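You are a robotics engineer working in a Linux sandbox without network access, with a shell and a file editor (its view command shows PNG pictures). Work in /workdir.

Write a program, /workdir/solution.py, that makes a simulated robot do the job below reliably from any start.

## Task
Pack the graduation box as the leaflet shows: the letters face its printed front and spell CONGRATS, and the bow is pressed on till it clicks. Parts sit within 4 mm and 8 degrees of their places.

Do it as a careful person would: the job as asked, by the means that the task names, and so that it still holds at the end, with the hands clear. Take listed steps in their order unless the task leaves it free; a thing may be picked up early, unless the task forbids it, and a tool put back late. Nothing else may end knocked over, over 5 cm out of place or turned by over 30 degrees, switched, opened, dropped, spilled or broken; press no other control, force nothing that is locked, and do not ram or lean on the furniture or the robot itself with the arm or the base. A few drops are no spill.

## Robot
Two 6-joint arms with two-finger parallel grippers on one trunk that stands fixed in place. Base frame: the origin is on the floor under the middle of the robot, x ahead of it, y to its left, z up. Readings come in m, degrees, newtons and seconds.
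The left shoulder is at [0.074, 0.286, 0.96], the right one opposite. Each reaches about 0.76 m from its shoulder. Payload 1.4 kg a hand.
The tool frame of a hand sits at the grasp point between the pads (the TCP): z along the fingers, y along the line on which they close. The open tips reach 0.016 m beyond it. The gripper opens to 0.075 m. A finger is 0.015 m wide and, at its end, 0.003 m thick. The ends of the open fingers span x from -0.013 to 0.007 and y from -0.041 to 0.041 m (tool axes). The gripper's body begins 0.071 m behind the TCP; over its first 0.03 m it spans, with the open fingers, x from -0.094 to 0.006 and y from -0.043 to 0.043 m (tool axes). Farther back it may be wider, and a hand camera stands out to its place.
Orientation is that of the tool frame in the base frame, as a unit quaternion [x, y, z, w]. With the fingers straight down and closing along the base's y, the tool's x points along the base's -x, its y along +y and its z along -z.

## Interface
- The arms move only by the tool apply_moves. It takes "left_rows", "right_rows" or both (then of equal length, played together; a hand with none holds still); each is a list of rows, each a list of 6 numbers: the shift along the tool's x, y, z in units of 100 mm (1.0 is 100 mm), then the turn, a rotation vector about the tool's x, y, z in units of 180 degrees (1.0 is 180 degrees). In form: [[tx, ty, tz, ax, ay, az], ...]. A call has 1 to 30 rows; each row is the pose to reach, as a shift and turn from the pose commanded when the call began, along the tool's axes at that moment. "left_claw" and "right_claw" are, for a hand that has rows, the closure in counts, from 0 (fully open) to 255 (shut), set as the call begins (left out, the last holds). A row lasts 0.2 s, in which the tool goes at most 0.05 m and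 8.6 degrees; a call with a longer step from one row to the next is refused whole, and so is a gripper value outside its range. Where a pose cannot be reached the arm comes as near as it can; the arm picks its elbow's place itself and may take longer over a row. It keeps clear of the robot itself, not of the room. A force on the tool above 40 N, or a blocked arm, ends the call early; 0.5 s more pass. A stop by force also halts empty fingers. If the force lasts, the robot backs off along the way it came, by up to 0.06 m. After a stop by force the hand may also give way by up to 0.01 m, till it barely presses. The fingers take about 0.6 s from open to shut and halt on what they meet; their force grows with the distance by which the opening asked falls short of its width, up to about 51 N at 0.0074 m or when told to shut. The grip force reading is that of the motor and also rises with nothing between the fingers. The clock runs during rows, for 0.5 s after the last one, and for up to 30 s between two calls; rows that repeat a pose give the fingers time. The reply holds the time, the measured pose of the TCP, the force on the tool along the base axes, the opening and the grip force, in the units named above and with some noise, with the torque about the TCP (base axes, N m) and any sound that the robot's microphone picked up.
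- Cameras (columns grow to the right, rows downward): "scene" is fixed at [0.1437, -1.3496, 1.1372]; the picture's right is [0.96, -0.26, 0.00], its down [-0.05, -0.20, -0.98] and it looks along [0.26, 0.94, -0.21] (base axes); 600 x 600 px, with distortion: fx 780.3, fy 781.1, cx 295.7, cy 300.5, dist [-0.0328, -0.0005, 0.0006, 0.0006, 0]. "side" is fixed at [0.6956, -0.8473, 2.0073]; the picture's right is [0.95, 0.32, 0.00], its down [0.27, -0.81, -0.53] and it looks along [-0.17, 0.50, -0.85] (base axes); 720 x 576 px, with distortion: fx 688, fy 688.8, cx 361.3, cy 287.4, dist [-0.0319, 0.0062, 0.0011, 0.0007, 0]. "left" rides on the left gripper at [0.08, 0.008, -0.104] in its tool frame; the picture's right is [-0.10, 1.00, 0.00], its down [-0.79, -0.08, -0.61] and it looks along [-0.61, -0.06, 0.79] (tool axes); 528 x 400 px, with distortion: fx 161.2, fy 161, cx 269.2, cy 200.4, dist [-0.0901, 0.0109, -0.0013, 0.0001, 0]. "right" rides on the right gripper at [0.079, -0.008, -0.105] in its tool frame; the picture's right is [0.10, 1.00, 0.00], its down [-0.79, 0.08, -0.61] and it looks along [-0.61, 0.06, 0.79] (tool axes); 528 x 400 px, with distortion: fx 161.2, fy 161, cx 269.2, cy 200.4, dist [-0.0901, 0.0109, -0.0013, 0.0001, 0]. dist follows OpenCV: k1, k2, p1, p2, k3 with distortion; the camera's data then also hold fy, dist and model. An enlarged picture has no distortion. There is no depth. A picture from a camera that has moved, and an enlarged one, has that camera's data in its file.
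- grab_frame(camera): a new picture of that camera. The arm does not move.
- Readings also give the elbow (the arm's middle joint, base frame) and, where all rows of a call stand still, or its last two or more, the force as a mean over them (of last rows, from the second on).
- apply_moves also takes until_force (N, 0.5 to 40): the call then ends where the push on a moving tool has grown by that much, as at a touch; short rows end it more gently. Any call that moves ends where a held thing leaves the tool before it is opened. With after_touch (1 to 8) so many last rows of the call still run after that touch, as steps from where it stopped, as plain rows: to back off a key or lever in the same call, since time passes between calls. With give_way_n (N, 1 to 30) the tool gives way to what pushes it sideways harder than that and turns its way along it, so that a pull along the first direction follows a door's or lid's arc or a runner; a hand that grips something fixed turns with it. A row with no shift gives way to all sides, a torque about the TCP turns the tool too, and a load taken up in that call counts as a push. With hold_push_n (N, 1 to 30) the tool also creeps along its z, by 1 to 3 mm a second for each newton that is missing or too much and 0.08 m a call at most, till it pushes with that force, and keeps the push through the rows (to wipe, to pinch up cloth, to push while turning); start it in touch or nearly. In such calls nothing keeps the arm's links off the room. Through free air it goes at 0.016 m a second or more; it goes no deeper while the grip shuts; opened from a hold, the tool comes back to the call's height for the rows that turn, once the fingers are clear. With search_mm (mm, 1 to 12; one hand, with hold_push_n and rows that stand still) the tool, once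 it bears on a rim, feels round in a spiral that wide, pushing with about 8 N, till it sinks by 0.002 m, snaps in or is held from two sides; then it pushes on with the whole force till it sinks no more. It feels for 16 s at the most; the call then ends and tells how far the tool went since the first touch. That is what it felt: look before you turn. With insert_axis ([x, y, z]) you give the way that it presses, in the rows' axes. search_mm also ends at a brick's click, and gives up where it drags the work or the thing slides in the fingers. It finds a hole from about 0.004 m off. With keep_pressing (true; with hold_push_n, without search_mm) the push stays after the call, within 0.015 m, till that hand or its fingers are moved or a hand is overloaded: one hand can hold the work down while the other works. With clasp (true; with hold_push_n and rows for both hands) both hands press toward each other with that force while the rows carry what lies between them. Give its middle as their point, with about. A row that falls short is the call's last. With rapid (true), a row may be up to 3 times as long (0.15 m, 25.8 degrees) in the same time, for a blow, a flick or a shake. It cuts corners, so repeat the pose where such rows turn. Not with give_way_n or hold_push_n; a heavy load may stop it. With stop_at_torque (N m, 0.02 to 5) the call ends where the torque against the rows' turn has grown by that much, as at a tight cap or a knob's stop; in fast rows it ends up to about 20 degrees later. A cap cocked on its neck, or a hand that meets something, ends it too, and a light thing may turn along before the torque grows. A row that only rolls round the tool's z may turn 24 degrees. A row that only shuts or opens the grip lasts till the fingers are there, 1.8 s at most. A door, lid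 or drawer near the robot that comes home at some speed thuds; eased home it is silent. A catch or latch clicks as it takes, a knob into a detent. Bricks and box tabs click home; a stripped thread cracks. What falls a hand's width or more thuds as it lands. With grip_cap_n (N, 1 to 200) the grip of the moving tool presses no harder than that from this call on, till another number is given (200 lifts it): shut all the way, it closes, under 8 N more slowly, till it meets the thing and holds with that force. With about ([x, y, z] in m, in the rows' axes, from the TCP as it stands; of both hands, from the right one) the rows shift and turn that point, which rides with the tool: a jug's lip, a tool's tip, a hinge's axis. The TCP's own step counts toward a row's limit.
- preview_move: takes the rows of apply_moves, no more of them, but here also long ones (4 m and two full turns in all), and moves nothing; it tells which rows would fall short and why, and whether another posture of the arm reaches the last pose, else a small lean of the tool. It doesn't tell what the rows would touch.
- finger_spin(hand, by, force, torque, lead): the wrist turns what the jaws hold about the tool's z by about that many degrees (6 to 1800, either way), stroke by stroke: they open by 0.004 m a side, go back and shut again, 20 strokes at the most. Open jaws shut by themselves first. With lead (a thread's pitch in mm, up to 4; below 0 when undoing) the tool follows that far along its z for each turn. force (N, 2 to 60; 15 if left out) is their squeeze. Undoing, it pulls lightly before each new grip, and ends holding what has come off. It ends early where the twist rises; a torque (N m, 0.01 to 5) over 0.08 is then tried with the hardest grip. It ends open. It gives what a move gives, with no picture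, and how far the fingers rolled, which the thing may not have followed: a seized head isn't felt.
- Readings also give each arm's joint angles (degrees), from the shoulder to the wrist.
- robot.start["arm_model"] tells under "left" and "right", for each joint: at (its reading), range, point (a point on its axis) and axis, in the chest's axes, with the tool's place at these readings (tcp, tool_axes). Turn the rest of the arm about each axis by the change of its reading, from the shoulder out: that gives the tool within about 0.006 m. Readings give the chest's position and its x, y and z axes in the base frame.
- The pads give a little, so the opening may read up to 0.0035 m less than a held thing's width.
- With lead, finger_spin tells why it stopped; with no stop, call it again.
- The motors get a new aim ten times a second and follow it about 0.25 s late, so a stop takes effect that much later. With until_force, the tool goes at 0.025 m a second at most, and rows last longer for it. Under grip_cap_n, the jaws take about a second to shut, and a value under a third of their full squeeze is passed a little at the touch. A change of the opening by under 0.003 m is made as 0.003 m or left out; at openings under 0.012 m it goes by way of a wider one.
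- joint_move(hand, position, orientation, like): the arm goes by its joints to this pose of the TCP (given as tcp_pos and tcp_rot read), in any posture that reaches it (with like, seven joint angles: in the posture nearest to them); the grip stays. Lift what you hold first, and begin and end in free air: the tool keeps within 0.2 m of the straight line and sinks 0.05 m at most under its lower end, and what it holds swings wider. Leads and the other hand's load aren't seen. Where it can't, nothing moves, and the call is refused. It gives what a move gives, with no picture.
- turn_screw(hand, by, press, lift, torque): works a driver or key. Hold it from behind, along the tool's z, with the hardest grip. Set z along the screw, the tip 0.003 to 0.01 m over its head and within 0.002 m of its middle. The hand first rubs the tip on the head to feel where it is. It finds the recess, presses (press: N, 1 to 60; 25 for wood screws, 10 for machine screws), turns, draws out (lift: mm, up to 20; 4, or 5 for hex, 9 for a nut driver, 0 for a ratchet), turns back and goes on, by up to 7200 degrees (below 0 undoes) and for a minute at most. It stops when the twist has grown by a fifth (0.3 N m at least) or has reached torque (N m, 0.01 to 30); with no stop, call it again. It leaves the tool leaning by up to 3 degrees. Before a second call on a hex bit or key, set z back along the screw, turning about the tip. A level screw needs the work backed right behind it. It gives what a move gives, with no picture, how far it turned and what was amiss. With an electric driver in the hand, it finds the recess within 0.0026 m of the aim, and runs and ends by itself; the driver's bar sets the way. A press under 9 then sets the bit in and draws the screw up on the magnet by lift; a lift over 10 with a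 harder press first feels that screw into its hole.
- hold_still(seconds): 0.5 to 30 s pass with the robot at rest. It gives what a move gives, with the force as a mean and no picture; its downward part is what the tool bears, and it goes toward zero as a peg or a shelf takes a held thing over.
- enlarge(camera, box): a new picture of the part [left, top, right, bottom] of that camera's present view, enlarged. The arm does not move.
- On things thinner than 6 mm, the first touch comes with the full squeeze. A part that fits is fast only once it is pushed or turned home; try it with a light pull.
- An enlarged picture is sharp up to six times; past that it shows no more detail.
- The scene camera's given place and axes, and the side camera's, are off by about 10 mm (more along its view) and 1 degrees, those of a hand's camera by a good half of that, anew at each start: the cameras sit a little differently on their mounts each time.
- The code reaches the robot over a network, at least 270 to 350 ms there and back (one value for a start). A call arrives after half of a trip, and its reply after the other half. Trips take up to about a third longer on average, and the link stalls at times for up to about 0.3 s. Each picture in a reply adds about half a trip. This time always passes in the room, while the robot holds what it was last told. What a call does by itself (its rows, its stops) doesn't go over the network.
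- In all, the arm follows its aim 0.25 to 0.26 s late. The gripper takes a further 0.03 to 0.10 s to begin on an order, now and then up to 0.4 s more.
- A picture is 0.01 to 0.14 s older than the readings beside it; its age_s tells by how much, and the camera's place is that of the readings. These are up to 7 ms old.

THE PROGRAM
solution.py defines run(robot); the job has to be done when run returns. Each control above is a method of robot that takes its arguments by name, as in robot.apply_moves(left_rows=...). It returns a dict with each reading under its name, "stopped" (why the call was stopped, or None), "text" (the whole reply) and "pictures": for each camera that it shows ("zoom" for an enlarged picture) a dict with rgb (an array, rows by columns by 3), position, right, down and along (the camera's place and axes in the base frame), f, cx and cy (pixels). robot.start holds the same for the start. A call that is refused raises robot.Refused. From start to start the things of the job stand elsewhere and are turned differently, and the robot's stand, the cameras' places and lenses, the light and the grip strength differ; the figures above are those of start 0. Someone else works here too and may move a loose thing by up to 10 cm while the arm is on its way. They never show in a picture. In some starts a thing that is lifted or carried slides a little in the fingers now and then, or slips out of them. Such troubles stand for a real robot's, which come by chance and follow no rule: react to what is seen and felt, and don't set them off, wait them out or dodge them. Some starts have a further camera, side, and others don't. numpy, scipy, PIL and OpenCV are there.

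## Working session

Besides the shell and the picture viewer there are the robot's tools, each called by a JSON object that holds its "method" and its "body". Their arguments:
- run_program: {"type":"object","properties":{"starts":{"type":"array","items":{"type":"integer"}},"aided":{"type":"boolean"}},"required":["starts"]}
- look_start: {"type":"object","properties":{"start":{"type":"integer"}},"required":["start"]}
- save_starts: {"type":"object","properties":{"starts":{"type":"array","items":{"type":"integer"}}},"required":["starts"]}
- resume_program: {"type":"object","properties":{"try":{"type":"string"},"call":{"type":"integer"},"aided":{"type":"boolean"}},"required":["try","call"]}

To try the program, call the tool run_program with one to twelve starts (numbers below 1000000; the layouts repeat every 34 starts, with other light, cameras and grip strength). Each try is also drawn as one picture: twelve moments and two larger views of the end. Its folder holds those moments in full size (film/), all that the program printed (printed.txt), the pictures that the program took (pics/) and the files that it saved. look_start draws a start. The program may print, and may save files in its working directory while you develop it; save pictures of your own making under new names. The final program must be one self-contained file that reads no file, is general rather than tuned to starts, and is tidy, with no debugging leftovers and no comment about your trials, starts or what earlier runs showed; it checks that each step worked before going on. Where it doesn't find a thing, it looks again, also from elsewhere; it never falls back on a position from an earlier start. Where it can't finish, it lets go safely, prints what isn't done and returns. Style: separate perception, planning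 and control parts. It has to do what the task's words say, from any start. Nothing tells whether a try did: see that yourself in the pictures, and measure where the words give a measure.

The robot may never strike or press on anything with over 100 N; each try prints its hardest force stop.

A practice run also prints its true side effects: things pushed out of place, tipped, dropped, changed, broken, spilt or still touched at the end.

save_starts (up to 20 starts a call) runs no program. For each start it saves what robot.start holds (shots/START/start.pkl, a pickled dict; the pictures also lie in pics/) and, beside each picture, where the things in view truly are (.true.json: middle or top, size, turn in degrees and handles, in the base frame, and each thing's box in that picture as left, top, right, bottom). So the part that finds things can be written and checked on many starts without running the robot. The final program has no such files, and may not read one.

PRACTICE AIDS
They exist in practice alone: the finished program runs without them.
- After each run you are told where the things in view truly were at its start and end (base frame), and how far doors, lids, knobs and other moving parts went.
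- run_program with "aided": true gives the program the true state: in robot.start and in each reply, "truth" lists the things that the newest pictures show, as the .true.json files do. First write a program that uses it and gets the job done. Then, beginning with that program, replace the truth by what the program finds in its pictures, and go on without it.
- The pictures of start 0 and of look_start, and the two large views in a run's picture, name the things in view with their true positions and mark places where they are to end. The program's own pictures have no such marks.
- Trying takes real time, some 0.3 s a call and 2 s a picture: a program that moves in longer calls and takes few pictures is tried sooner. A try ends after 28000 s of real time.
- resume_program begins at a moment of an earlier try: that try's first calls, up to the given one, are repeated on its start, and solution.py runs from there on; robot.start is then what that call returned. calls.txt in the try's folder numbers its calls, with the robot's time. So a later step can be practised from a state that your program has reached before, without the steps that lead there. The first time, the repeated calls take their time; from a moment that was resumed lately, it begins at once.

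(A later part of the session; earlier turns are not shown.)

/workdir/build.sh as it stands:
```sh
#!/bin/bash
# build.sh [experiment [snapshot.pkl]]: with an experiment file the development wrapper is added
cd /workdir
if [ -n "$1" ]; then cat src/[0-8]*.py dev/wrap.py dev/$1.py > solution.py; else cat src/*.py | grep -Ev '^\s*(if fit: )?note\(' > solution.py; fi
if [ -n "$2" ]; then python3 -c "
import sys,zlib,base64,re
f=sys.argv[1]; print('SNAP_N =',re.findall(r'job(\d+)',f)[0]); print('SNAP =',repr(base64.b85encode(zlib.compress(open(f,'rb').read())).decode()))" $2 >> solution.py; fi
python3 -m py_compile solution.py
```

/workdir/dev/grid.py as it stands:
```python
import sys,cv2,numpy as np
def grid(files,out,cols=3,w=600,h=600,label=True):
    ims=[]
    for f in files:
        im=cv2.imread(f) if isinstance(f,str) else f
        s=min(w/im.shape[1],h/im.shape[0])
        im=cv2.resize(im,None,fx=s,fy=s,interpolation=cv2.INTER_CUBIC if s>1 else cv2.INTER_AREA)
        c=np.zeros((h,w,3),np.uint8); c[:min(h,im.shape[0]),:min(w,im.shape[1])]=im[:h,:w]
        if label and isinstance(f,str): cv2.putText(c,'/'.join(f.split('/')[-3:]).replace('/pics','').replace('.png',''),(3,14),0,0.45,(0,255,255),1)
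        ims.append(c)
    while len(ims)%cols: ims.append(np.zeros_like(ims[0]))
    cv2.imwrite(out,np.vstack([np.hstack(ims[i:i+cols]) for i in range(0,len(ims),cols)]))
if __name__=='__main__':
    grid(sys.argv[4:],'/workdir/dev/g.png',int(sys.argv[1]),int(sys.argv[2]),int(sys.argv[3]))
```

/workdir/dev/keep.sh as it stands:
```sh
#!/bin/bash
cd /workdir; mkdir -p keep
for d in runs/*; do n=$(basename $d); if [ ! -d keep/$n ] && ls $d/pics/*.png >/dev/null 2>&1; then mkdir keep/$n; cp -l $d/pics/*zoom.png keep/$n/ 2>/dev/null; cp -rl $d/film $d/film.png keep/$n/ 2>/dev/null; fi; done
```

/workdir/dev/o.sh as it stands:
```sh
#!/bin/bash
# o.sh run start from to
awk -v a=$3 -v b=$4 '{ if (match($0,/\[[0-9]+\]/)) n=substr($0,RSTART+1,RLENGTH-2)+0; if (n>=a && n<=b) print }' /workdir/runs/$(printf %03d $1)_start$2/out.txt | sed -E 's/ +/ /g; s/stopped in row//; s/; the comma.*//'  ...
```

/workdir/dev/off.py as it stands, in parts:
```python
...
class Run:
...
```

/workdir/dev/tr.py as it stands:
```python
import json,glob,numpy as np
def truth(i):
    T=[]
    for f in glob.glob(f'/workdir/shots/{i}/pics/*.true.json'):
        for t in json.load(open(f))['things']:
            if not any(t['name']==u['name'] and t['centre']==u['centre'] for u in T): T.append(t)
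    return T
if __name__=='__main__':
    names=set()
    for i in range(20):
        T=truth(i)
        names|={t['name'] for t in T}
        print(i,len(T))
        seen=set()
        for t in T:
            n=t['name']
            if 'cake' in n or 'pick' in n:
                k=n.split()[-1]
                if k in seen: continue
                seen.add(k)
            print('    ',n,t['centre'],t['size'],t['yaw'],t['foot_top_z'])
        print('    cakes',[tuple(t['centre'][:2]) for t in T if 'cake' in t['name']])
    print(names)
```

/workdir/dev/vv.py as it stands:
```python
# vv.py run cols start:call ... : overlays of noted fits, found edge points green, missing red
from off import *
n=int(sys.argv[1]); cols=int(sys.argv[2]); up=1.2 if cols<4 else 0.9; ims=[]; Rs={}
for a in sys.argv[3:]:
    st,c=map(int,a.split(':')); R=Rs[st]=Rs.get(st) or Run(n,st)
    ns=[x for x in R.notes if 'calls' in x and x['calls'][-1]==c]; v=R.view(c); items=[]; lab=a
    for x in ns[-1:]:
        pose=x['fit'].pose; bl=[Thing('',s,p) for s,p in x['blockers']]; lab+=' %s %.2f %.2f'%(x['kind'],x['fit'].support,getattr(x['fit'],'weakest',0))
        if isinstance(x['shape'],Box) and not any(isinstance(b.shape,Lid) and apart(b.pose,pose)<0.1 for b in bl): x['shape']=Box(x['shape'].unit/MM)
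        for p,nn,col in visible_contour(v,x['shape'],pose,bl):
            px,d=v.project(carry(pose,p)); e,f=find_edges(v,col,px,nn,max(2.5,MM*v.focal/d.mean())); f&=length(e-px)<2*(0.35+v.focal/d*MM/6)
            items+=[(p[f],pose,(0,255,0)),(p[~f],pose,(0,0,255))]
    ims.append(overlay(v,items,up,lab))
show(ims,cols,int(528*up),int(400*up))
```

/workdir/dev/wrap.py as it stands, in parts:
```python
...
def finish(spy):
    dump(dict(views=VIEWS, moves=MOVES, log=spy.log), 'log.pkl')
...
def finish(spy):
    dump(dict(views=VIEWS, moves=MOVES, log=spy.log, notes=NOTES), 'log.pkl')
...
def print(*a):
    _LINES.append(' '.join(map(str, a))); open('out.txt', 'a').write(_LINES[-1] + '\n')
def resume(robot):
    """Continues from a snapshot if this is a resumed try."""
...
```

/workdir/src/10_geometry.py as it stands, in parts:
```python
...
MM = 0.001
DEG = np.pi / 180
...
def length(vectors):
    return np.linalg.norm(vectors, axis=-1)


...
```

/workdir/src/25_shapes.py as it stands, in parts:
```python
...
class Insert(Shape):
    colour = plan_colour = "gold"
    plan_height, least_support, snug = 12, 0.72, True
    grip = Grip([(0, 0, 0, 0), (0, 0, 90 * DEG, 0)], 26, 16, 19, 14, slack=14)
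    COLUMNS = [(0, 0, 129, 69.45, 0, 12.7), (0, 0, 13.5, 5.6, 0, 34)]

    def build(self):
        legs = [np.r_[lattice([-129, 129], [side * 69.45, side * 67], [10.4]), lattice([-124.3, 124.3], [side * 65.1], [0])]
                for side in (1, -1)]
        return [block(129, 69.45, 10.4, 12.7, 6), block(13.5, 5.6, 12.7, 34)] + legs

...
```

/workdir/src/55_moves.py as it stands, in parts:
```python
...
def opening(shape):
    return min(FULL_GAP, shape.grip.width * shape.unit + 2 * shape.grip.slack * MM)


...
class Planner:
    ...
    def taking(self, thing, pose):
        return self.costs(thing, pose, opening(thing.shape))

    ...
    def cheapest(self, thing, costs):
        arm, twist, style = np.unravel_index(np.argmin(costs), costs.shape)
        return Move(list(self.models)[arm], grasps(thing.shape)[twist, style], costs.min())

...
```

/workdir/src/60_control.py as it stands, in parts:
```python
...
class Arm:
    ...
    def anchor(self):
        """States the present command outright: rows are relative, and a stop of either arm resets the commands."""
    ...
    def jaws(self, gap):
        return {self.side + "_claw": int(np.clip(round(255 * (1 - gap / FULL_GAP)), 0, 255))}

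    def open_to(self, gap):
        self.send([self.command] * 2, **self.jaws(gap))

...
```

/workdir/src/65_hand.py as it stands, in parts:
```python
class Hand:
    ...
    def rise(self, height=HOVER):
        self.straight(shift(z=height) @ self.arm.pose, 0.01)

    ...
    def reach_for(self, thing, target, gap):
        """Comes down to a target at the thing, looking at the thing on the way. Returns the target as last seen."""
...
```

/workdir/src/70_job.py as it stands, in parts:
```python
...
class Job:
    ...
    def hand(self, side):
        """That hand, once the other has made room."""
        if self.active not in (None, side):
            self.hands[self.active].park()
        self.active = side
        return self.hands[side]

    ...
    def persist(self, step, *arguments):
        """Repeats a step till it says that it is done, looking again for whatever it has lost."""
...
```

```bash
cd /workdir/dev && python3 vv.py 44 2 8:200 8:210
```

```text
(no output)
```

View /workdir/dev/g.png

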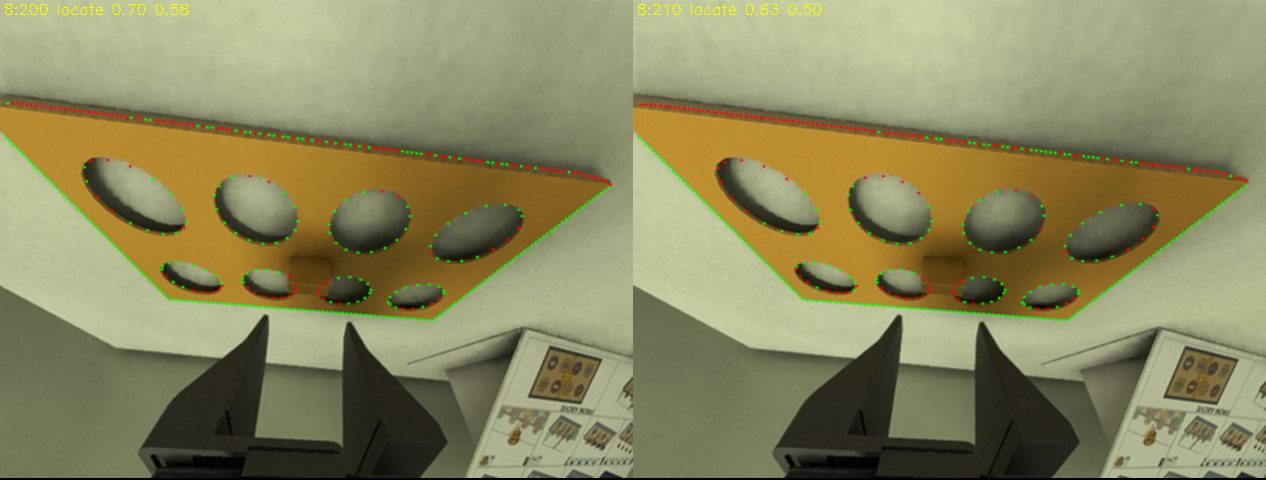

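```bash
cd /workdir && sed -i 's/snug = 12, 0.72, True/snug = 12, 0.58, True/' src/25_shapes.py && ./build.sh x7
```

```text
(no output)
```

{"method": "run_program", "body": {"starts": [1,2,3,5,8,10,11,14], "aided": true}}

```text
start 1: the program ran to its end; ended at 647 s after 348 calls; force stops 0; side effects: none; picture: runs/048_start1/film.png
truly, at the start (base frame, m): graduation gift box middle [0.504, 0.026, 0.749], turned -91.0 degrees; card insert middle [0.62, -0.343, 0.754], turned 89.0 degrees; chocolate bite cake middle [0.414, 0.3, 0.756], turned 139.0 degrees; lemon bite cake middle [0.31, 0.128, 0.756], turned 105.0 degrees; red velvet bite cake middle [0.638, 0.05, 0.756], turned -74.0 degrees; lemon bite cake middle [0.523, 0.227, 0.756], turned -130.0 degrees; lemon bite cake middle [0.41, 0.559, 0.756], turned -138.0 degrees; red velvet bite cake middle [0.481, 0.482, 0.756], turned -82.0 degrees; lemon bite cake middle [0.489, 0.403, 0.756], turned -3.0 degrees; chocolate bite cake middle [0.325, 0.206, 0.756], turned 102.0 degrees; red letter pick middle [0.448, -0.302, 0.768], turned -92.0 degrees; orange letter pick middle [0.499, -0.354, 0.768], turned -92.0 degrees; yellow letter pick middle [0.451, -0.201, 0.768], turned -92.0 degrees; green letter pick middle [0.502, -0.253, 0.768], turned -92.0 degrees; teal letter pick middle [0.447, -0.352, 0.768], turned -92.0 degrees; blue letter pick middle [0.503, -0.202, 0.768], turned -92.0 degrees
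truly, at the end (base frame, m): graduation gift box middle [0.482, -0.006, 0.749], turned -71.0 degrees; card insert middle [0.481, -0.005, 0.758], turned 109.0 degrees; chocolate bite cake middle [0.483, 0.09, 0.76], turned 117.0 degrees; lemon bite cake middle [0.542, -0.08, 0.76], turned 56.0 degrees; red velvet bite cake middle [0.439, 0.014, 0.76], turned -79.0 degrees; lemon bite cake middle [0.523, 0.227, 0.756], turned -130.0 degrees; lemon bite cake middle [0.502, 0.035, 0.76], turned 117.0 degrees; red velvet bite cake middle [0.523, -0.023, 0.76], turned -154.0 degrees; lemon bite cake middle [0.422, 0.07, 0.76], turned -49.0 degrees; chocolate bite cake middle [0.325, 0.206, 0.756], turned 102.0 degrees; red letter pick middle [0.448, -0.302, 0.768], turned -92.0 degrees; orange letter pick middle [0.499, -0.354, 0.768], turned -92.0 degrees; yellow letter pick middle [0.451, -0.201, 0.768], turned -92.0 degrees; green letter pick middle [0.502, -0.253, 0.768], turned -92.0 degrees; teal letter pick middle [0.447, -0.352, 0.768], turned -92.0 degrees; blue letter pick middle [0.503, -0.202, 0.768], turned -92.0 degrees
[112] the held thing left th; [113] lost insert; [123] lost insert; [200] the held thing left th; [229] the held thing left th; [260] the held thing left th; [325] the held thing left th; [327] lost red velvet cake; TROUBLE the red velvet cake was not found again

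start 2: the program ran to its end; ended at 1465 s after 879 calls; force stops 0; side effects: grad cake broken; grad cake broken; picture: runs/048_start2/film.png
truly, at the start (base frame, m): graduation gift box middle [0.634, -0.003, 0.75], turned 73.0 degrees; card insert middle [0.733, -0.425, 0.754], turned 22.0 degrees; chocolate bite cake middle [0.527, 0.239, 0.757], turned 108.0 degrees; lemon bite cake middle [0.444, 0.358, 0.757], turned 125.0 degrees; red velvet bite cake middle [0.41, 0.181, 0.757], turned -19.0 degrees; lemon bite cake middle [0.44, 0.253, 0.757], turned 87.0 degrees; lemon bite cake middle [0.596, 0.327, 0.757], turned 127.0 degrees; red velvet bite cake middle [0.602, 0.469, 0.757], turned 39.0 degrees; lemon bite cake middle [0.479, 0.073, 0.757], turned -180.0 degrees; chocolate bite cake middle [0.468, 0.435, 0.757], turned 133.0 degrees; red letter pick middle [0.429, -0.283, 0.768], turned -96.0 degrees; orange letter pick middle [0.474, -0.338, 0.768], turned -96.0 degrees; yellow letter pick middle [0.44, -0.186, 0.768], turned -96.0 degrees; green letter pick middle [0.485, -0.241, 0.768], turned -96.0 degrees; teal letter pick middle [0.423, -0.332, 0.768], turned -96.0 degrees; blue letter pick middle [0.49, -0.192, 0.768], turned -96.0 degrees
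truly, at the end (base frame, m): graduation gift box middle [0.47, -0.003, 0.75], turned 93.0 degrees; card insert middle [0.469, -0.003, 0.758], turned 93.0 degrees; chocolate bite cake middle [0.497, 0.086, 0.761], turned 71.0 degrees; lemon bite cake middle [0.499, 0.028, 0.761], turned 117.0 degrees; red velvet bite cake middle [0.436, 0.023, 0.761], turned -51.0 degrees; lemon bite cake middle [0.432, 0.082, 0.761], turned 55.0 degrees; lemon bite cake middle [0.506, -0.088, 0.761], turned 71.0 degrees; red velvet bite cake middle [0.504, -0.03, 0.761], turned -19.0 degrees; lemon bite cake middle [0.44, -0.034, 0.761], turned -153.0 degrees; chocolate bite cake middle [0.443, -0.093, 0.761], turned 86.0 degrees; red letter pick middle [0.442, -0.092, 0.786], turned -87.0 degrees; orange letter pick middle [0.44, -0.034, 0.786], turned -87.0 degrees; yellow letter pick middle [0.435, 0.022, 0.786], turned -87.0 degrees; green letter pick middle [0.432, 0.081, 0.786], turned -87.0 degrees; teal letter pick middle [0.506, -0.088, 0.786], turned -86.0 degrees; blue letter pick middle [0.502, -0.03, 0.786], turned -87.0 degrees
[214] the held thing left th; [243] the held thing left th; [248] lost red velvet cake; [291] the held thing left th; [331] the held thing left th; [359] the held thing left th; [387] the held thing left th; [415] the held thing left th; [854] lost pick S; [873] lost lid; TROUBLE the lid is out of reach

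start 3: the program ran to its end; ended at 1564 s after 873 calls; force stops 0; side effects: grad bow is still touched; picture: runs/048_start3/film.png
truly, at the start (base frame, m): graduation gift box middle [0.538, -0.024, 0.742], turned -86.0 degrees; card insert middle [0.673, -0.426, 0.747], turned -149.0 degrees; chocolate bite cake middle [0.688, 0.021, 0.75], turned -100.0 degrees; lemon bite cake middle [0.378, 0.496, 0.75], turned -88.0 degrees; red velvet bite cake middle [0.362, 0.048, 0.75], turned 63.0 degrees; lemon bite cake middle [0.683, 0.132, 0.75], turned 96.0 degrees; lemon bite cake middle [0.418, 0.285, 0.75], turned -112.0 degrees; red velvet bite cake middle [0.431, 0.378, 0.75], turned 80.0 degrees; lemon bite cake middle [0.449, 0.163, 0.75], turned 138.0 degrees; chocolate bite cake middle [0.556, 0.197, 0.75], turned 13.0 degrees; red letter pick middle [0.384, -0.328, 0.761], turned -92.0 degrees; orange letter pick middle [0.433, -0.378, 0.761], turned -92.0 degrees; yellow letter pick middle [0.389, -0.231, 0.761], turned -92.0 degrees; green letter pick middle [0.437, -0.281, 0.761], turned -92.0 degrees; teal letter pick middle [0.382, -0.376, 0.761], turned -92.0 degrees; blue letter pick middle [0.438, -0.232, 0.761], turned -92.0 degrees
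truly, at the end (base frame, m): graduation gift box middle [0.538, -0.024, 0.742], turned -86.0 degrees; card insert middle [0.538, -0.024, 0.751], turned -86.0 degrees; chocolate bite cake middle [0.513, -0.113, 0.753], turned -111.0 degrees; lemon bite cake middle [0.501, 0.061, 0.753], turned -153.0 degrees; red velvet bite cake middle [0.572, -0.051, 0.753], turned 11.0 degrees; lemon bite cake middle [0.508, -0.056, 0.753], turned 116.0 degrees; lemon bite cake middle [0.576, -0.11, 0.753], turned -151.0 degrees; red velvet bite cake middle [0.505, 0.002, 0.753], turned 27.0 degrees; lemon bite cake middle [0.568, 0.008, 0.753], turned 124.0 degrees; chocolate bite cake middle [0.564, 0.066, 0.753], turned -17.0 degrees; red letter pick middle [0.565, 0.066, 0.779], turned -85.0 degrees; orange letter pick middle [0.568, 0.009, 0.779], turned -86.0 degrees; yellow letter pick middle [0.572, -0.051, 0.779], turned -86.0 degrees; green letter pick middle [0.575, -0.111, 0.779], turned -86.0 degrees; teal letter pick middle [0.499, 0.061, 0.779], turned -85.0 degrees; blue letter pick middle [0.505, 0.002, 0.779], turned -86.0 degrees
[148] the held thing left th; [179] the held thing left th; [207] the held thing left th; [247] the held thing left th; [277] the held thing left th; [337] the held thing left th; [382] the held thing left th; [737] lost lid; [757] lost lid; [787] lost lid; [807] lost lid; [820] lost lid; [839] lost lid; TROUBLE the lid was not found again

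start 5: the program ran to its end; ended at 560 s after 301 calls; force stops 0; side effects: none; picture: runs/048_start5/film.png
truly, at the start (base frame, m): graduation gift box middle [0.631, 0.033, 0.746], turned -80.0 degrees; card insert middle [0.727, -0.306, 0.751], turned 148.0 degrees; chocolate bite cake middle [0.518, 0.574, 0.754], turned 174.0 degrees; lemon bite cake middle [0.535, 0.501, 0.754], turned -172.0 degrees; red velvet bite cake middle [0.456, 0.189, 0.754], turned -104.0 degrees; lemon bite cake middle [0.572, 0.288, 0.754], turned 79.0 degrees; lemon bite cake middle [0.477, 0.371, 0.754], turned 154.0 degrees; red velvet bite cake middle [0.642, 0.275, 0.754], turned -83.0 degrees; lemon bite cake middle [0.483, 0.274, 0.754], turned -76.0 degrees; chocolate bite cake middle [0.74, 0.236, 0.754], turned -148.0 degrees; red letter pick middle [0.476, -0.249, 0.766], turned -95.0 degrees; orange letter pick middle [0.525, -0.305, 0.766], turned -95.0 degrees; yellow letter pick middle [0.485, -0.149, 0.766], turned -95.0 degrees; green letter pick middle [0.533, -0.203, 0.766], turned -95.0 degrees; teal letter pick middle [0.471, -0.3, 0.766], turned -95.0 degrees; blue letter pick middle [0.537, -0.152, 0.766], turned -95.0 degrees
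truly, at the end (base frame, m): graduation gift box middle [0.551, 0.062, 0.746], turned -61.0 degrees; card insert middle [0.551, 0.063, 0.755], turned -61.0 degrees; chocolate bite cake middle [0.535, 0.159, 0.758], turned 131.0 degrees; lemon bite cake middle [0.535, 0.501, 0.754], turned -172.0 degrees; red velvet bite cake middle [0.478, 0.449, 0.754], turned -67.0 degrees; lemon bite cake middle [0.572, 0.288, 0.754], turned 79.0 degrees; lemon bite cake middle [0.566, 0.106, 0.758], turned 172.0 degrees; red velvet bite cake middle [0.593, 0.046, 0.764], turned -107.0 degrees; lemon bite cake middle [0.483, 0.274, 0.754], turned -76.0 degrees; chocolate bite cake middle [0.74, 0.236, 0.754], turned -148.0 degrees; red letter pick middle [0.476, -0.249, 0.766], turned -95.0 degrees; orange letter pick middle [0.525, -0.305, 0.766], turned -95.0 degrees; yellow letter pick middle [0.485, -0.149, 0.766], turned -95.0 degrees; green letter pick middle [0.533, -0.203, 0.766], turned -95.0 degrees; teal letter pick middle [0.471, -0.3, 0.766], turned -95.0 degrees; blue letter pick middle [0.537, -0.152, 0.766], turned -95.0 degrees
[103] the held thing left th; [275] the held thing left th; [277] lost red velvet cake; TROUBLE the red velvet cake was not found again

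start 8: the program ran to its end; ended at 919 s after 482 calls; force stops 0; side effects: grad cake broken; grad cake is still touched; picture: runs/048_start8/film.png
truly, at the start (base frame, m): graduation gift box middle [0.585, -0.077, 0.754], turned -97.0 degrees; card insert middle [0.67, -0.402, 0.758], turned 97.0 degrees; chocolate bite cake middle [0.44, 0.011, 0.761], turned -55.0 degrees; lemon bite cake middle [0.348, 0.346, 0.761], turned -133.0 degrees; red velvet bite cake middle [0.468, 0.341, 0.761], turned 91.0 degrees; lemon bite cake middle [0.353, 0.033, 0.761], turned -147.0 degrees; lemon bite cake middle [0.412, 0.263, 0.761], turned -1.0 degrees; red velvet bite cake middle [0.511, 0.453, 0.761], turned -20.0 degrees; lemon bite cake middle [0.402, 0.114, 0.761], turned -101.0 degrees; chocolate bite cake middle [0.36, 0.192, 0.761], turned 31.0 degrees; red letter pick middle [0.39, -0.377, 0.772], turned -102.0 degrees; orange letter pick middle [0.429, -0.435, 0.772], turned -102.0 degrees; yellow letter pick middle [0.411, -0.281, 0.772], turned -102.0 degrees; green letter pick middle [0.45, -0.339, 0.772], turned -102.0 degrees; teal letter pick middle [0.379, -0.425, 0.772], turned -102.0 degrees; blue letter pick middle [0.46, -0.292, 0.772], turned -102.0 degrees
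truly, at the end (base frame, m): graduation gift box middle [0.408, -0.079, 0.754], turned -87.0 degrees; card insert middle [0.407, -0.079, 0.762], turned 93.0 degrees; chocolate bite cake middle [0.4, 0.392, 0.761], turned -8.0 degrees; lemon bite cake middle [0.371, 0.009, 0.765], turned 175.0 degrees; red velvet bite cake middle [0.374, -0.051, 0.765], turned 41.0 degrees; lemon bite cake middle [0.445, -0.165, 0.765], turned -169.0 degrees; lemon bite cake middle [0.311, 0.478, 0.977], turned 50.0 degrees; red velvet bite cake middle [0.441, -0.106, 0.765], turned -76.0 degrees; lemon bite cake middle [0.437, -0.048, 0.765], turned -109.0 degrees; chocolate bite cake middle [0.435, 0.01, 0.765], turned 11.0 degrees; red letter pick middle [0.39, -0.377, 0.772], turned -102.0 degrees; orange letter pick middle [0.429, -0.435, 0.772], turned -102.0 degrees; yellow letter pick middle [0.411, -0.281, 0.772], turned -102.0 degrees; green letter pick middle [0.45, -0.339, 0.772], turned -102.0 degrees; teal letter pick middle [0.379, -0.425, 0.772], turned -102.0 degrees; blue letter pick middle [0.46, -0.292, 0.772], turned -102.0 degrees
[94] the held thing left th; [143] lost bow; [258] the held thing left th; [346] the held thing left th; [381] the held thing left th; [383] lost red velvet cake; [443] the held thing left th; [457] lost lemon cake; TROUBLE the lemon cake was not found again

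start 10: the program ran to its end; ended at 1504 s after 834 calls; force stops 0; side effects: none; picture: runs/048_start10/film.png
truly, at the start (base frame, m): graduation gift box middle [0.601, -0.027, 0.757], turned -112.0 degrees; card insert middle [0.724, -0.341, 0.762], turned 163.0 degrees; chocolate bite cake middle [0.389, 0.073, 0.765], turned -2.0 degrees; lemon bite cake middle [0.419, 0.403, 0.765], turned -52.0 degrees; red velvet bite cake middle [0.431, 0.489, 0.765], turned 13.0 degrees; lemon bite cake middle [0.424, 0.317, 0.765], turned 2.0 degrees; lemon bite cake middle [0.635, 0.217, 0.765], turned 158.0 degrees; red velvet bite cake middle [0.506, 0.387, 0.765], turned -16.0 degrees; lemon bite cake middle [0.521, 0.246, 0.765], turned -47.0 degrees; chocolate bite cake middle [0.419, 0.165, 0.765], turned -49.0 degrees; red letter pick middle [0.422, -0.329, 0.777], turned -99.0 degrees; orange letter pick middle [0.468, -0.388, 0.777], turned -99.0 degrees; yellow letter pick middle [0.439, -0.227, 0.777], turned -99.0 degrees; green letter pick middle [0.483, -0.286, 0.777], turned -99.0 degrees; teal letter pick middle [0.415, -0.38, 0.777], turned -99.0 degrees; blue letter pick middle [0.491, -0.235, 0.777], turned -99.0 degrees
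truly, at the end (base frame, m): graduation gift box middle [0.449, -0.025, 0.757], turned -83.0 degrees; card insert middle [0.449, -0.025, 0.766], turned -83.0 degrees; chocolate bite cake middle [0.469, 0.07, 0.769], turned -3.0 degrees; lemon bite cake middle [0.478, 0.009, 0.769], turned -62.0 degrees; red velvet bite cake middle [0.411, 0.001, 0.769], turned -46.0 degrees; lemon bite cake middle [0.404, 0.061, 0.769], turned -60.0 degrees; lemon bite cake middle [0.419, -0.06, 0.769], turned 60.0 degrees; red velvet bite cake middle [0.487, -0.052, 0.769], turned -61.0 degrees; lemon bite cake middle [0.493, -0.112, 0.769], turned -90.0 degrees; chocolate bite cake middle [0.429, -0.121, 0.769], turned -61.0 degrees; red letter pick middle [0.469, 0.068, 0.795], turned -82.0 degrees; orange letter pick middle [0.478, 0.009, 0.795], turned -83.0 degrees; yellow letter pick middle [0.487, -0.052, 0.795], turned -83.0 degrees; green letter pick middle [0.493, -0.112, 0.795], turned -83.0 degrees; teal letter pick middle [0.403, 0.062, 0.795], turned -83.0 degrees; blue letter pick middle [0.411, 0.0, 0.795], turned -82.0 degrees
[99] the held thing left th; [275] the held thing left th; [303] the held thing left th; [336] the held thing left th; [338] lost lemon cake; [354] the held thing left th; [381] the held thing left th; [420] the held thing left th; [453] the held thing left th; [627] lost lemon cake; [828] snap'];

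start 11: the program ran to its end; ended at 1214 s after 652 calls; force stops 0; side effects: none; picture: runs/048_start11/film.png
truly, at the start (base frame, m): graduation gift box middle [0.597, -0.038, 0.752], turned -79.0 degrees; card insert middle [0.698, -0.374, 0.757], turned 3.0 degrees; chocolate bite cake middle [0.422, 0.196, 0.76], turned 11.0 degrees; lemon bite cake middle [0.393, 0.433, 0.76], turned 26.0 degrees; red velvet bite cake middle [0.361, 0.122, 0.76], turned -37.0 degrees; lemon bite cake middle [0.463, 0.007, 0.76], turned -176.0 degrees; lemon bite cake middle [0.387, 0.361, 0.76], turned 176.0 degrees; red velvet bite cake middle [0.495, 0.549, 0.76], turned -92.0 degrees; lemon bite cake middle [0.399, -0.075, 0.76], turned -148.0 degrees; chocolate bite cake middle [0.353, 0.533, 0.76], turned -29.0 degrees; red letter pick middle [0.359, -0.323, 0.771], turned -76.0 degrees; orange letter pick middle [0.419, -0.358, 0.771], turned -76.0 degrees; yellow letter pick middle [0.335, -0.229, 0.771], turned -76.0 degrees; green letter pick middle [0.396, -0.264, 0.771], turned -76.0 degrees; teal letter pick middle [0.371, -0.37, 0.771], turned -76.0 degrees; blue letter pick middle [0.384, -0.217, 0.771], turned -76.0 degrees
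truly, at the end (base frame, m): graduation gift box middle [0.442, -0.038, 0.752], turned -60.0 degrees; card insert middle [0.441, -0.039, 0.761], turned 121.0 degrees; chocolate bite cake middle [0.458, -0.128, 0.763], turned -51.0 degrees; lemon bite cake middle [0.512, -0.096, 0.763], turned -18.0 degrees; red velvet bite cake middle [0.484, -0.048, 0.763], turned -37.0 degrees; lemon bite cake middle [0.454, 0.002, 0.763], turned -133.0 degrees; lemon bite cake middle [0.37, 0.021, 0.763], turned 158.0 degrees; red velvet bite cake middle [0.4, -0.028, 0.763], turned 175.0 degrees; lemon bite cake middle [0.429, -0.079, 0.763], turned -158.0 degrees; chocolate bite cake middle [0.425, 0.051, 0.763], turned -80.0 degrees; red letter pick middle [0.425, 0.051, 0.789], turned -59.0 degrees; orange letter pick middle [0.455, 0.003, 0.789], turned -60.0 degrees; yellow letter pick middle [0.483, -0.048, 0.789], turned -59.0 degrees; green letter pick middle [0.511, -0.097, 0.789], turned -60.0 degrees; teal letter pick middle [0.372, -0.372, 0.771], turned -100.0 degrees; blue letter pick middle [0.386, -0.217, 0.771], turned -76.0 degrees
[117] lost lemon cake; [134] the held thing left th; [146] lost lemon cake; [279] the held thing left th; [363] the held thing left th; [454] lost lemon cake; [647] the held thing left th; [648] lost pick R; CRASH IndexError('too many indices for array: array is 0-dimensional, but 1 were indexed')

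start 14: the program ran to its end; ended at 1320 s after 751 calls; force stops 0; side effects: none; picture: runs/048_start14/film.png
truly, at the start (base frame, m): graduation gift box middle [0.543, -0.024, 0.751], turned -93.0 degrees; card insert middle [0.727, -0.397, 0.756], turned -22.0 degrees; chocolate bite cake middle [0.554, 0.35, 0.758], turned 71.0 degrees; lemon bite cake middle [0.405, 0.376, 0.758], turned 9.0 degrees; red velvet bite cake middle [0.394, 0.128, 0.758], turned -142.0 degrees; lemon bite cake middle [0.5, 0.265, 0.758], turned -178.0 degrees; lemon bite cake middle [0.55, 0.433, 0.758], turned -88.0 degrees; red velvet bite cake middle [0.405, 0.227, 0.758], turned -50.0 degrees; lemon bite cake middle [0.454, 0.459, 0.758], turned -169.0 degrees; chocolate bite cake middle [0.4, 0.054, 0.758], turned -24.0 degrees; red letter pick middle [0.39, -0.331, 0.77], turned -77.0 degrees; orange letter pick middle [0.452, -0.367, 0.77], turned -77.0 degrees; yellow letter pick middle [0.367, -0.234, 0.77], turned -77.0 degrees; green letter pick middle [0.429, -0.271, 0.77], turned -77.0 degrees; teal letter pick middle [0.402, -0.379, 0.77], turned -77.0 degrees; blue letter pick middle [0.418, -0.222, 0.77], turned -77.0 degrees
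truly, at the end (base frame, m): graduation gift box middle [0.543, -0.024, 0.751], turned -93.0 degrees; card insert middle [0.543, -0.024, 0.759], turned 87.0 degrees; chocolate bite cake middle [0.581, 0.064, 0.762], turned 38.0 degrees; lemon bite cake middle [0.514, 0.067, 0.762], turned -58.0 degrees; red velvet bite cake middle [0.575, -0.056, 0.762], turned 167.0 degrees; lemon bite cake middle [0.577, 0.004, 0.762], turned -173.0 degrees; lemon bite cake middle [0.508, -0.053, 0.762], turned -98.0 degrees; red velvet bite cake middle [0.513, 0.008, 0.762], turned -83.0 degrees; lemon bite cake middle [0.571, -0.115, 0.762], turned 107.0 degrees; chocolate bite cake middle [0.506, -0.11, 0.762], turned -24.0 degrees; red letter pick middle [0.58, 0.064, 0.788], turned -93.0 degrees; orange letter pick middle [0.578, 0.004, 0.788], turned -95.0 degrees; yellow letter pick middle [0.574, -0.056, 0.788], turned -93.0 degrees; green letter pick middle [0.57, -0.116, 0.788], turned -92.0 degrees; teal letter pick middle [0.513, 0.068, 0.788], turned -94.0 degrees; blue letter pick middle [0.512, 0.007, 0.788], turned -93.0 degrees
[176] the held thing left th; [230] the held thing left th; [263] the held thing left th; [337] the held thing left th; [370] the held thing left th; [398] the held thing left th; [515] lost pick N; [546] lost pick N; [745] thud']; [747] lost pick S; CRASH IndexError('too many indices for array: array is 0-dimensional, but 1 were indexed')
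```

```bash
cd /workdir/dev && ./o.sh 48 1 312 330 105; echo; ./o.sh 48 5 262 278 105; echo; ./o.sh 48 8 441 458 105
```

```text
[312] locate red velvet sup 0.79 n 197 d -0.1 -1.1 -0.4 | 0.0 0.0 -0.2 | truth 3.6 2.1 1.7 yaw 22.0
[314] down red velvet err 0.5 0.7 0.4 | -0.1 -0.2 -0.1 gap 61.6 grip 0.0 F 0.7 -0.2 1.5 J3 62
[316] locate red velvet sup 0.72 n 169 d -0.3 -0.1 -0.2 | -0.2 0.1 -0.6 | truth 3.2 2.0 1.5 yaw 21.4
[318] gripped red velvet err 0.4 -0.0 1.0 | 0.2 -0.2 -0.0 gap 42.8 grip 0.7 F -0.3 0.4 -0.9 J3 62
[323] hold red velvet sup 0.83 n 119 d 2.9 -1.6 0.2 | -1.1 -1.9 0.3 | truth 4.8 0.9 -0.5 yaw -22.3
[324] locate box sup 0.99 n 220 d 1.7 -1.1 0.8 | -0.0 -0.1 0.0 | truth 3.3 2.4 0.4 yaw -89.7
[324] miss red velvet max 0.9 z 48.5 48.5
 [325] STOPPED [' 2 (left hand): the held thing left the tool
[327] hold red velvet sup 0.06 n 113 d -0.6 0.8 -0.0 | -3.3 -3.4 -1.0 | truth 0.6 4.6 78.2 yaw 22.2
[327] LOST red velvet cake

[263] locate red velvet sup 0.88 n 214 d -0.3 1.0 -0.2 | 0.4 -0.1 -0.5 | truth 5.1 -0.6 -0.3 yaw 22.5
[265] locate red velvet sup 0.83 n 197 d -0.2 -0.1 -1.1 | 0.2 0.5 -0.2 | truth 5.1 -0.7 -1.5 yaw 22.3
[267] down red velvet err 1.8 -0.1 2.1 | 0.0 -0.2 0.1 gap 61.9 grip 0.0 F 0.5 -0.3 0.3 J3 70
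[269] locate red velvet sup 0.78 n 158 d -0.4 0.3 0.2 | 0.4 -0.4 1.3 | truth 4.5 -0.4 -1.2 yaw -21.4
[271] gripped red velvet err 2.5 -1.3 1.5 | -0.2 -0.3 -0.1 gap 42.9 grip 1.0 F 1.4 1.3 0.4 J3 70
 [275] STOPPED [' 13 (left hand): the held thing left the tool
[277] hold red velvet sup 0.00 n 129 d 0.0 -0.0 0.0 | -0.0 0.0 0.0 | truth 2.2 6.7 84.7 yaw 15.1
[277] LOST red velvet cake

[441] hold lemon cake sup 0.46 n 145 d 0.1 -0.3 -0.1 | -0.4 0.4 0.1 | truth 0.2 0.1 -0.8 yaw 21.6
[442] locate box sup 0.98 n 207 d 0.6 1.0 -0.1 | 0.1 -0.0 -0.0 | truth -0.0 -0.5 -1.9 yaw -90.0
[442] miss lemon cake max 0.9 z -0.5 -0.5
 [443] STOPPED [' 6 (left hand): the held thing left the tool
[445] hold lemon cake sup 0.38 n 134 d 0.1 -1.1 -0.3 | -1.5 1.1 1.1 | truth 1.2 -0.6 -1.8 yaw 21.2
[449] hold lemon cake sup 0.68 n 134 d 0.4 0.0 -0.2 | 1.1 -0.7 3.1 | truth 1.6 -0.7 -1.8 yaw -22.1
[450] locate box sup 1.00 n 155 d 1.2 -1.6 -0.1 | 0.2 0.0 -0.1 | truth 1.2 -2.1 -2.0 yaw 89.9
[450] miss lemon cake max 1.9 z 50.2 50.2
[451] hover lemon cake err 0.1 0.6 0.7 | 0.1 0.0 -0.0 gap 37.2 grip 2.2 F -1.7 3.3 -0.4 J3 64
[453] hold lemon cake sup 0.48 n 132 d -1.1 -1.0 0.3 | -1.3 1.5 0.1 | truth -0.1 -1.6 -1.3 yaw 20.1
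[454] locate box sup 0.97 n 192 d -1.7 0.6 -0.1 | 0.1 0.1 0.1 | truth -0.4 -1.5 -2.1 yaw 90.0
[454] miss lemon cake max 1.6 z 1.3 1.3
[455] seated lemon cake err 2.1 -0.7 4.9 | -0.0 -0.2 -0.0 gap 37.2 grip 1.8 F -1.4 3.3 1.6 J3 61
[457] hold lemon cake sup 0.21 n 178 d 8.0 -0.4 2.2 | -1.7 -21.3 5.1 | truth -3.2 -0.5 5.1 yaw 20.3
[457] LOST lemon cake
```

```bash
cd /workdir/dev && cat > t72.py <<'E'
from off import *
n=int(sys.argv[1])
for st in map(int,sys.argv[2:]):
    R=Run(n,st); B=[t for e in R.log for t in e[3].get('truth',[]) if 'box' in t['name']][0]; w=44.8*max(B['size'])/.278
    side=None; print('start',st,'w %.1f'%w)
    for c,name,kw,r in R.log:
        if name=='enlarge': continue
        cl=[k for k in kw if 'claw' in k]
        if side and cl: side=None; print()
        if kw.get('grip_cap_n',99)<=4 and kw[cl[0]]<255:
            side=cl[0][:-5]; print(c,'cmd %.1f:'%(w-75*(1-kw[cl[0]]/255)),end=' ')
        if side: print('%.1f/%.1f%s'%(w-r[side+'_finger_gap']/MM,r[side+'_gripper_force'],'!' if r.get('stopped') else ''),end=' ')
E
python3 t72.py 48 1 2 8
```

```text
start 1 w 43.8
167 cmd 3.5: 2.6/1.8 2.6/0.8 2.6/1.5 2.6/1.4 2.6/1.1 2.6/0.3 2.6/1.8 2.6/1.2 2.6/1.9 2.6/1.0 2.6/1.5 2.6/1.7 2.6/0.7 
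200 cmd 3.5: 4.6/2.5! 4.6/2.8 4.6/2.4 4.6/3.0 4.6/2.4 4.6/2.5 4.6/2.4 4.6/2.6 4.6/2.5 4.6/2.7 
228 cmd 3.5: 3.5/0.8 3.5/0.9! 3.5/1.4 3.5/1.1 3.5/1.0 3.5/0.9 3.5/1.5 3.5/1.4 3.5/1.1 3.5/1.2 
259 cmd 3.5: 1.0/0.8 3.5/0.0! 3.5/0.8 3.5/1.1 3.5/1.0 3.5/0.9 3.5/0.8 3.5/1.0 3.5/1.0 3.5/1.0 
289 cmd 3.5: 3.2/1.7 3.2/1.3 3.2/1.1 3.2/1.6 3.2/1.1 3.2/1.0 3.2/1.2 3.2/1.1 3.2/1.0 3.2/0.9 
317 cmd 3.5: 1.0/1.8 1.0/0.7 1.0/1.2 1.0/1.4 1.0/0.8 1.0/1.6 5.7/0.2! 5.7/0.1 2.9/0.1 3.5/3.4 
start 2 w 42.5
95 cmd 3.7: 4.3/0.5 4.3/0.5 4.3/0.5 4.3/0.7 4.3/0.0 4.3/1.1 4.3/0.4 4.3/0.9 4.3/0.3 4.3/0.6 
186 cmd 3.7: 3.1/0.8 3.1/0.7 3.1/0.7 3.1/0.7 3.1/0.4 3.1/0.6 3.1/0.8 3.1/1.1 3.1/0.9 3.1/0.7 
214 cmd 3.7: 5.1/1.7! 5.1/1.5 5.1/1.9 5.1/1.4 5.1/1.4 5.1/1.5 5.1/1.8 5.1/1.0 5.1/1.7 5.1/1.5 
242 cmd 3.7: 0.8/0.1 3.1/0.1! 5.8/0.0 2.7/0.0 5.8/0.1 5.8/0.1 5.8/0.0 5.8/0.2 
263 cmd 3.7: 3.9/0.3 3.9/0.8 3.9/1.0 3.9/0.4 3.9/0.4 3.9/0.8 3.9/0.1 3.9/0.4 3.9/1.4 3.9/0.7 
291 cmd 3.7: 4.3/7.3! 3.1/0.5 3.1/1.0 3.1/0.8 3.1/1.1 3.1/0.6 3.1/1.6 3.1/1.1 3.1/0.9 3.1/0.7 
319 cmd 3.7: 0.0/1.0 0.0/0.8 0.0/0.6 0.0/0.6 0.0/1.4 0.0/1.2 0.0/0.4 0.0/0.9 3.9/0.9! 3.9/1.1 3.9/1.0 3.9/1.4 3.9/0.9 3.9/2.0 3.9/0.9 3.9/1.1 3.9/1.0 
359 cmd 3.7: 5.4/1.6! 5.4/2.8 5.4/1.5 5.4/1.2 5.4/1.9 5.4/2.1 5.4/1.6 5.4/2.1 5.4/1.0 5.4/1.2 
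387 cmd 3.7: 5.1/2.3! 5.1/0.7 5.1/1.1 5.1/1.6 5.1/1.4 5.1/0.9 5.1/1.5 5.1/1.0 5.1/2.2 5.1/1.2 
415 cmd 3.7: 3.9/1.4! 3.9/0.6 3.9/1.2 3.9/0.9 3.9/1.1 3.9/0.3 3.9/0.7 3.9/0.2 3.9/0.4 3.9/0.7 
start 8 w 42.5
94 cmd 3.7: 3.2/0.0! 3.5/0.4 3.5/0.2 3.5/0.2 3.5/0.6 3.5/0.3 3.5/0.8 3.5/0.5 3.5/0.4 3.5/0.3 
120 cmd 3.7: 3.4/1.1 3.4/1.2 3.4/1.4 3.4/1.0 3.4/1.1 3.4/1.5 3.4/1.3 3.4/1.0 3.4/0.9 3.4/0.8 
227 cmd 3.7: 1.3/0.2 1.3/1.1 1.3/0.8 1.3/1.0 1.3/0.4 1.3/1.2 1.3/0.9 1.3/0.5 1.3/0.4 1.3/0.6 
258 cmd 3.7: 3.7/10.6! 5.5/2.2 5.5/2.9 5.5/0.9 5.5/1.7 5.5/2.1 5.5/2.0 5.5/2.1 5.5/1.6 5.5/1.8 
288 cmd 3.7: 1.1/1.0 1.1/1.0 1.1/0.9 1.1/1.2 1.1/0.8 1.1/0.9 1.1/1.4 1.1/0.8 3.4/1.2 3.4/1.4 
317 cmd 3.7: 3.2/0.6 3.2/1.2 3.2/0.7 3.2/0.6 3.2/1.2 3.2/1.3 3.2/1.0 3.2/1.3 3.2/1.4 3.4/0.7 3.2/1.1 
346 cmd 3.7: 11.1/11.4! 3.5/0.3 3.5/1.2 3.5/1.7 3.5/1.6 3.5/1.2 3.5/1.4 3.5/0.9 3.5/1.1 3.5/1.5 3.5/0.8 3.5/0.5 3.5/0.4 
379 cmd 3.7: 1.5/0.9 1.5/1.1 5.6/0.1! 2.6/0.0 4.9/3.6 5.8/0.0 
398 cmd 3.7: 1.6/1.0 1.6/1.0 1.6/1.0 1.6/1.1 1.6/1.5 1.6/1.0 1.6/1.7 1.6/1.2 1.6/1.0 1.6/1.4 
426 cmd 3.7: 0.3/1.2 0.3/1.0 0.3/1.4 0.3/1.4 0.3/1.3 0.3/0.8 0.3/0.9 0.3/0.5 0.3/1.1 0.3/1.4 0.3/0.6 5.6/2.6! 5.3/1.8 5.3/2.2 5.3/2.1 5.3/2.4 5.3/2.2 5.3/2.5 5.3/1.8 5.3/2.1 5.3/1.9 5.3/1.4 5.3/2.3 5.3/2.2 5.3/1.9 
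```

```bash
cd /workdir/dev && cat > x9.py <<'E'
PLANS = [(200, (6, 2.2, -1.6, -5.4)), (200, (5, 0, -5.4)), (6, (6, 2.2, -1.6, -5.4)), (200, (7, 2.5, -2, -6.5))] * 2
def run(robot):
    import traceback
    try:
        spy, job = resume(robot); sc = job.scene
        cakes = sorted(sc.cakes, key=lambda c: length(c.middle - job.arms['left'].model.base))
        for cake, (cap, steps) in zip(cakes, PLANS):
            def step():
                mv = job.planner.cheapest(cake, job.planner.taking(cake, cake.pose)); h = job.hand(mv.side); arm = h.arm; s = arm.side
                h.reach_for(cake, cake.pose @ mv.grasp, opening(cake.shape)); w = 44.8 * cake.shape.unit; out = []; q = arm.joints
                for i in range(30):
                    a = [spy.apply_moves(**{s + '_rows': [[0] * 6] * 2}, grip_cap_n=cap, **arm.jaws(w + d * MM)) for d in steps]
                    out.append([(w - a[-1][s + '_finger_gap']) / MM, 2 * a[-1][s + '_gripper_force'], max(r[s + '_gripper_force'] for r in a), sum(bool(r['stopped']) for r in a)])
                    arm.open_to(w + 0.018)
                    if np.abs(arm.joints - q).max() > 0.7 * DEG: arm.anchor()
                print('# cap', cap, steps)
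                for nm, col in zip(['s1', '2F', 'Fm', 'st'], np.array(out).T): print('#', nm, ''.join('0123456789abcdefghijklmnopqrstuvwxyz'[int(np.clip(round(x), 0, 35))] for x in col))
                arm.open_to(opening(cake.shape)); h.rise()
                return True
            job.persist(step)
    except Trouble as e: _b.print('TROUBLE', e)
    except Exception as e: print(traceback.format_exc()); _b.print('CRASH', repr(e)[:100])
    finally: finish(_b._SPY)
E
cd ..; ./build.sh x9 runs/044_start3/job84.pkl
```

```text
(no output)
```

{"method": "resume_program", "body": {"try": "044_start3", "call": 84, "aided": true}}

```text
start 3: the program ran to its end; ended at 1972 s after 1244 calls; force stops 0; side effects: grad cake broken; grad cake broken; grad cake broken; grad cake broken; grad cake broken; grad cake broken; picture: runs/049_start3/film.png
truly, at the start (base frame, m): graduation gift box middle [0.538, -0.024, 0.742], turned -86.0 degrees; card insert middle [0.673, -0.426, 0.747], turned -149.0 degrees; chocolate bite cake middle [0.688, 0.021, 0.75], turned -100.0 degrees; lemon bite cake middle [0.378, 0.496, 0.75], turned -88.0 degrees; red velvet bite cake middle [0.362, 0.048, 0.75], turned 63.0 degrees; lemon bite cake middle [0.683, 0.132, 0.75], turned 96.0 degrees; lemon bite cake middle [0.418, 0.285, 0.75], turned -112.0 degrees; red velvet bite cake middle [0.431, 0.378, 0.75], turned 80.0 degrees; lemon bite cake middle [0.449, 0.163, 0.75], turned 138.0 degrees; chocolate bite cake middle [0.556, 0.197, 0.75], turned 13.0 degrees; red letter pick middle [0.384, -0.328, 0.761], turned -92.0 degrees; orange letter pick middle [0.433, -0.378, 0.761], turned -92.0 degrees; yellow letter pick middle [0.389, -0.231, 0.761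], turned -92.0 degrees; green letter pick middle [0.437, -0.281, 0.761], turned -92.0 degrees; teal letter pick middle [0.382, -0.376, 0.761], turned -92.0 degrees; blue letter pick middle [0.438, -0.232, 0.761], turned -92.0 degrees
truly, at the end (base frame, m): graduation gift box middle [0.538, -0.024, 0.742], turned -86.0 degrees; card insert middle [0.673, -0.426, 0.747], turned -149.0 degrees; chocolate bite cake middle [0.691, 0.019, 0.75], turned -93.0 degrees; lemon bite cake middle [0.378, 0.496, 0.75], turned -88.0 degrees; red velvet bite cake middle [0.363, 0.049, 0.75], turned 70.0 degrees; lemon bite cake middle [0.686, 0.133, 0.75], turned 103.0 degrees; lemon bite cake middle [0.418, 0.286, 0.75], turned -112.0 degrees; red velvet bite cake middle [0.43, 0.379, 0.75], turned 80.0 degrees; lemon bite cake middle [0.449, 0.164, 0.75], turned 138.0 degrees; chocolate bite cake middle [0.556, 0.197, 0.75], turned 13.0 degrees; red letter pick middle [0.384, -0.328, 0.761], turned -92.0 degrees; orange letter pick middle [0.433, -0.378, 0.761], turned -92.0 degrees; yellow letter pick middle [0.389, -0.231, 0.761], turned -92.0 degrees; green letter pick middle [0.437, -0.281, 0.761], turned -92.0 degrees; teal letter pick middle [0.382, -0.376, 0.761], turned -92.0 degrees; blue letter pick middle [0.438, -0.232, 0.761], turned -92.0 degrees
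```

```bash
cd /workdir; grep '^#' runs/049*/out.txt | paste - - - - - | sed 's/# //g'
```

```text
cap 200 (6, 2.2, -1.6, -5.4)	s1 555555555566765555555555555555	2F 335444533455665445444454553445	Fm 223222222222332222222222222222	st 000000000001110000000001000000
cap 200 (5, 0, -5.4)	s1 556665567655544555555555655557	2F 555765457021222222011000311113	Fm 223332234010111111011000101002	st 101111011111100010010100000100
cap 6 (6, 2.2, -1.6, -5.4)	s1 565766676567666676577666577666	2F 302422323123112332233121233222	Fm 201211212112101121122011122111	st 010000000100010001000001100001
cap 200 (7, 2.5, -2, -6.5)	s1 777867777766777776666666666666	2F ba6645601111111121201111110000	Fm 554322301010001011100100100000	st 122111110000000000000000000000
cap 200 (6, 2.2, -1.6, -5.4)	s1 555565555557555555455755555755	2F 011l11100113111000510312001301	Fm 101a11000002000000200201000200	st 100000000000000000000000000000
cap 200 (5, 0, -5.4)	s1 567565665755555475757545555454	2F 468554655650211032303002002000	Fm 234232322320100021102001001000	st 011010111111000000000000000000
cap 6 (6, 2.2, -1.6, -5.4)	s1 656757567666656746567656747567	2F 8n0312222222122301232113202223	Fm 4c1201111111011200111111101112	st 011000000000000001000100000100
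cap 200 (7, 2.5, -2, -6.5)	s1 766688888888588888888885856766	2F c30254333434023323333340400121	Fm 610122212222011212121220200010	st 011000000000000000001000100100
```

```bash
cd /workdir/dev && cat > t73.py <<'E'
from off import *
for n,st in ((49,3),(48,2),(48,8)):
    R=Run(n,st); last={}
    for c,name,kw,r in R.log:
        T=r.get('truth',[])
        if len(T)<16: continue
        if not last: print(T[2])
        for i,t in enumerate(T):
            if 'cake' in t['name']:
                k=(tuple(t['size']),tuple(sorted(set(t)-{'tilt'})))
                if i in last and last[i]!=k: print(n,st,c,i,t['name'],k[0],set(k[1])^set(last[i][1]))
                last[i]=k
E
python3 t73.py | head -30 | cut -c1-400
```

```text
{'name': 'chocolate bite cake', 'centre': [0.688, 0.021, 0.75], 'size': [0.043, 0.043, 0.037], 'yaw': -100.0, 'tilt': 0, 'foot_top_z': [0.731, 0.768]}
{'name': 'chocolate bite cake', 'centre': [0.527, 0.239, 0.757], 'size': [0.043, 0.043, 0.037], 'yaw': 108.0, 'tilt': 0, 'foot_top_z': [0.738, 0.775]}
{'name': 'chocolate bite cake', 'centre': [0.44, 0.011, 0.761], 'size': [0.043, 0.043, 0.037], 'yaw': -55.0, 'tilt': 0, 'foot_top_z': [0.742, 0.779]}
```

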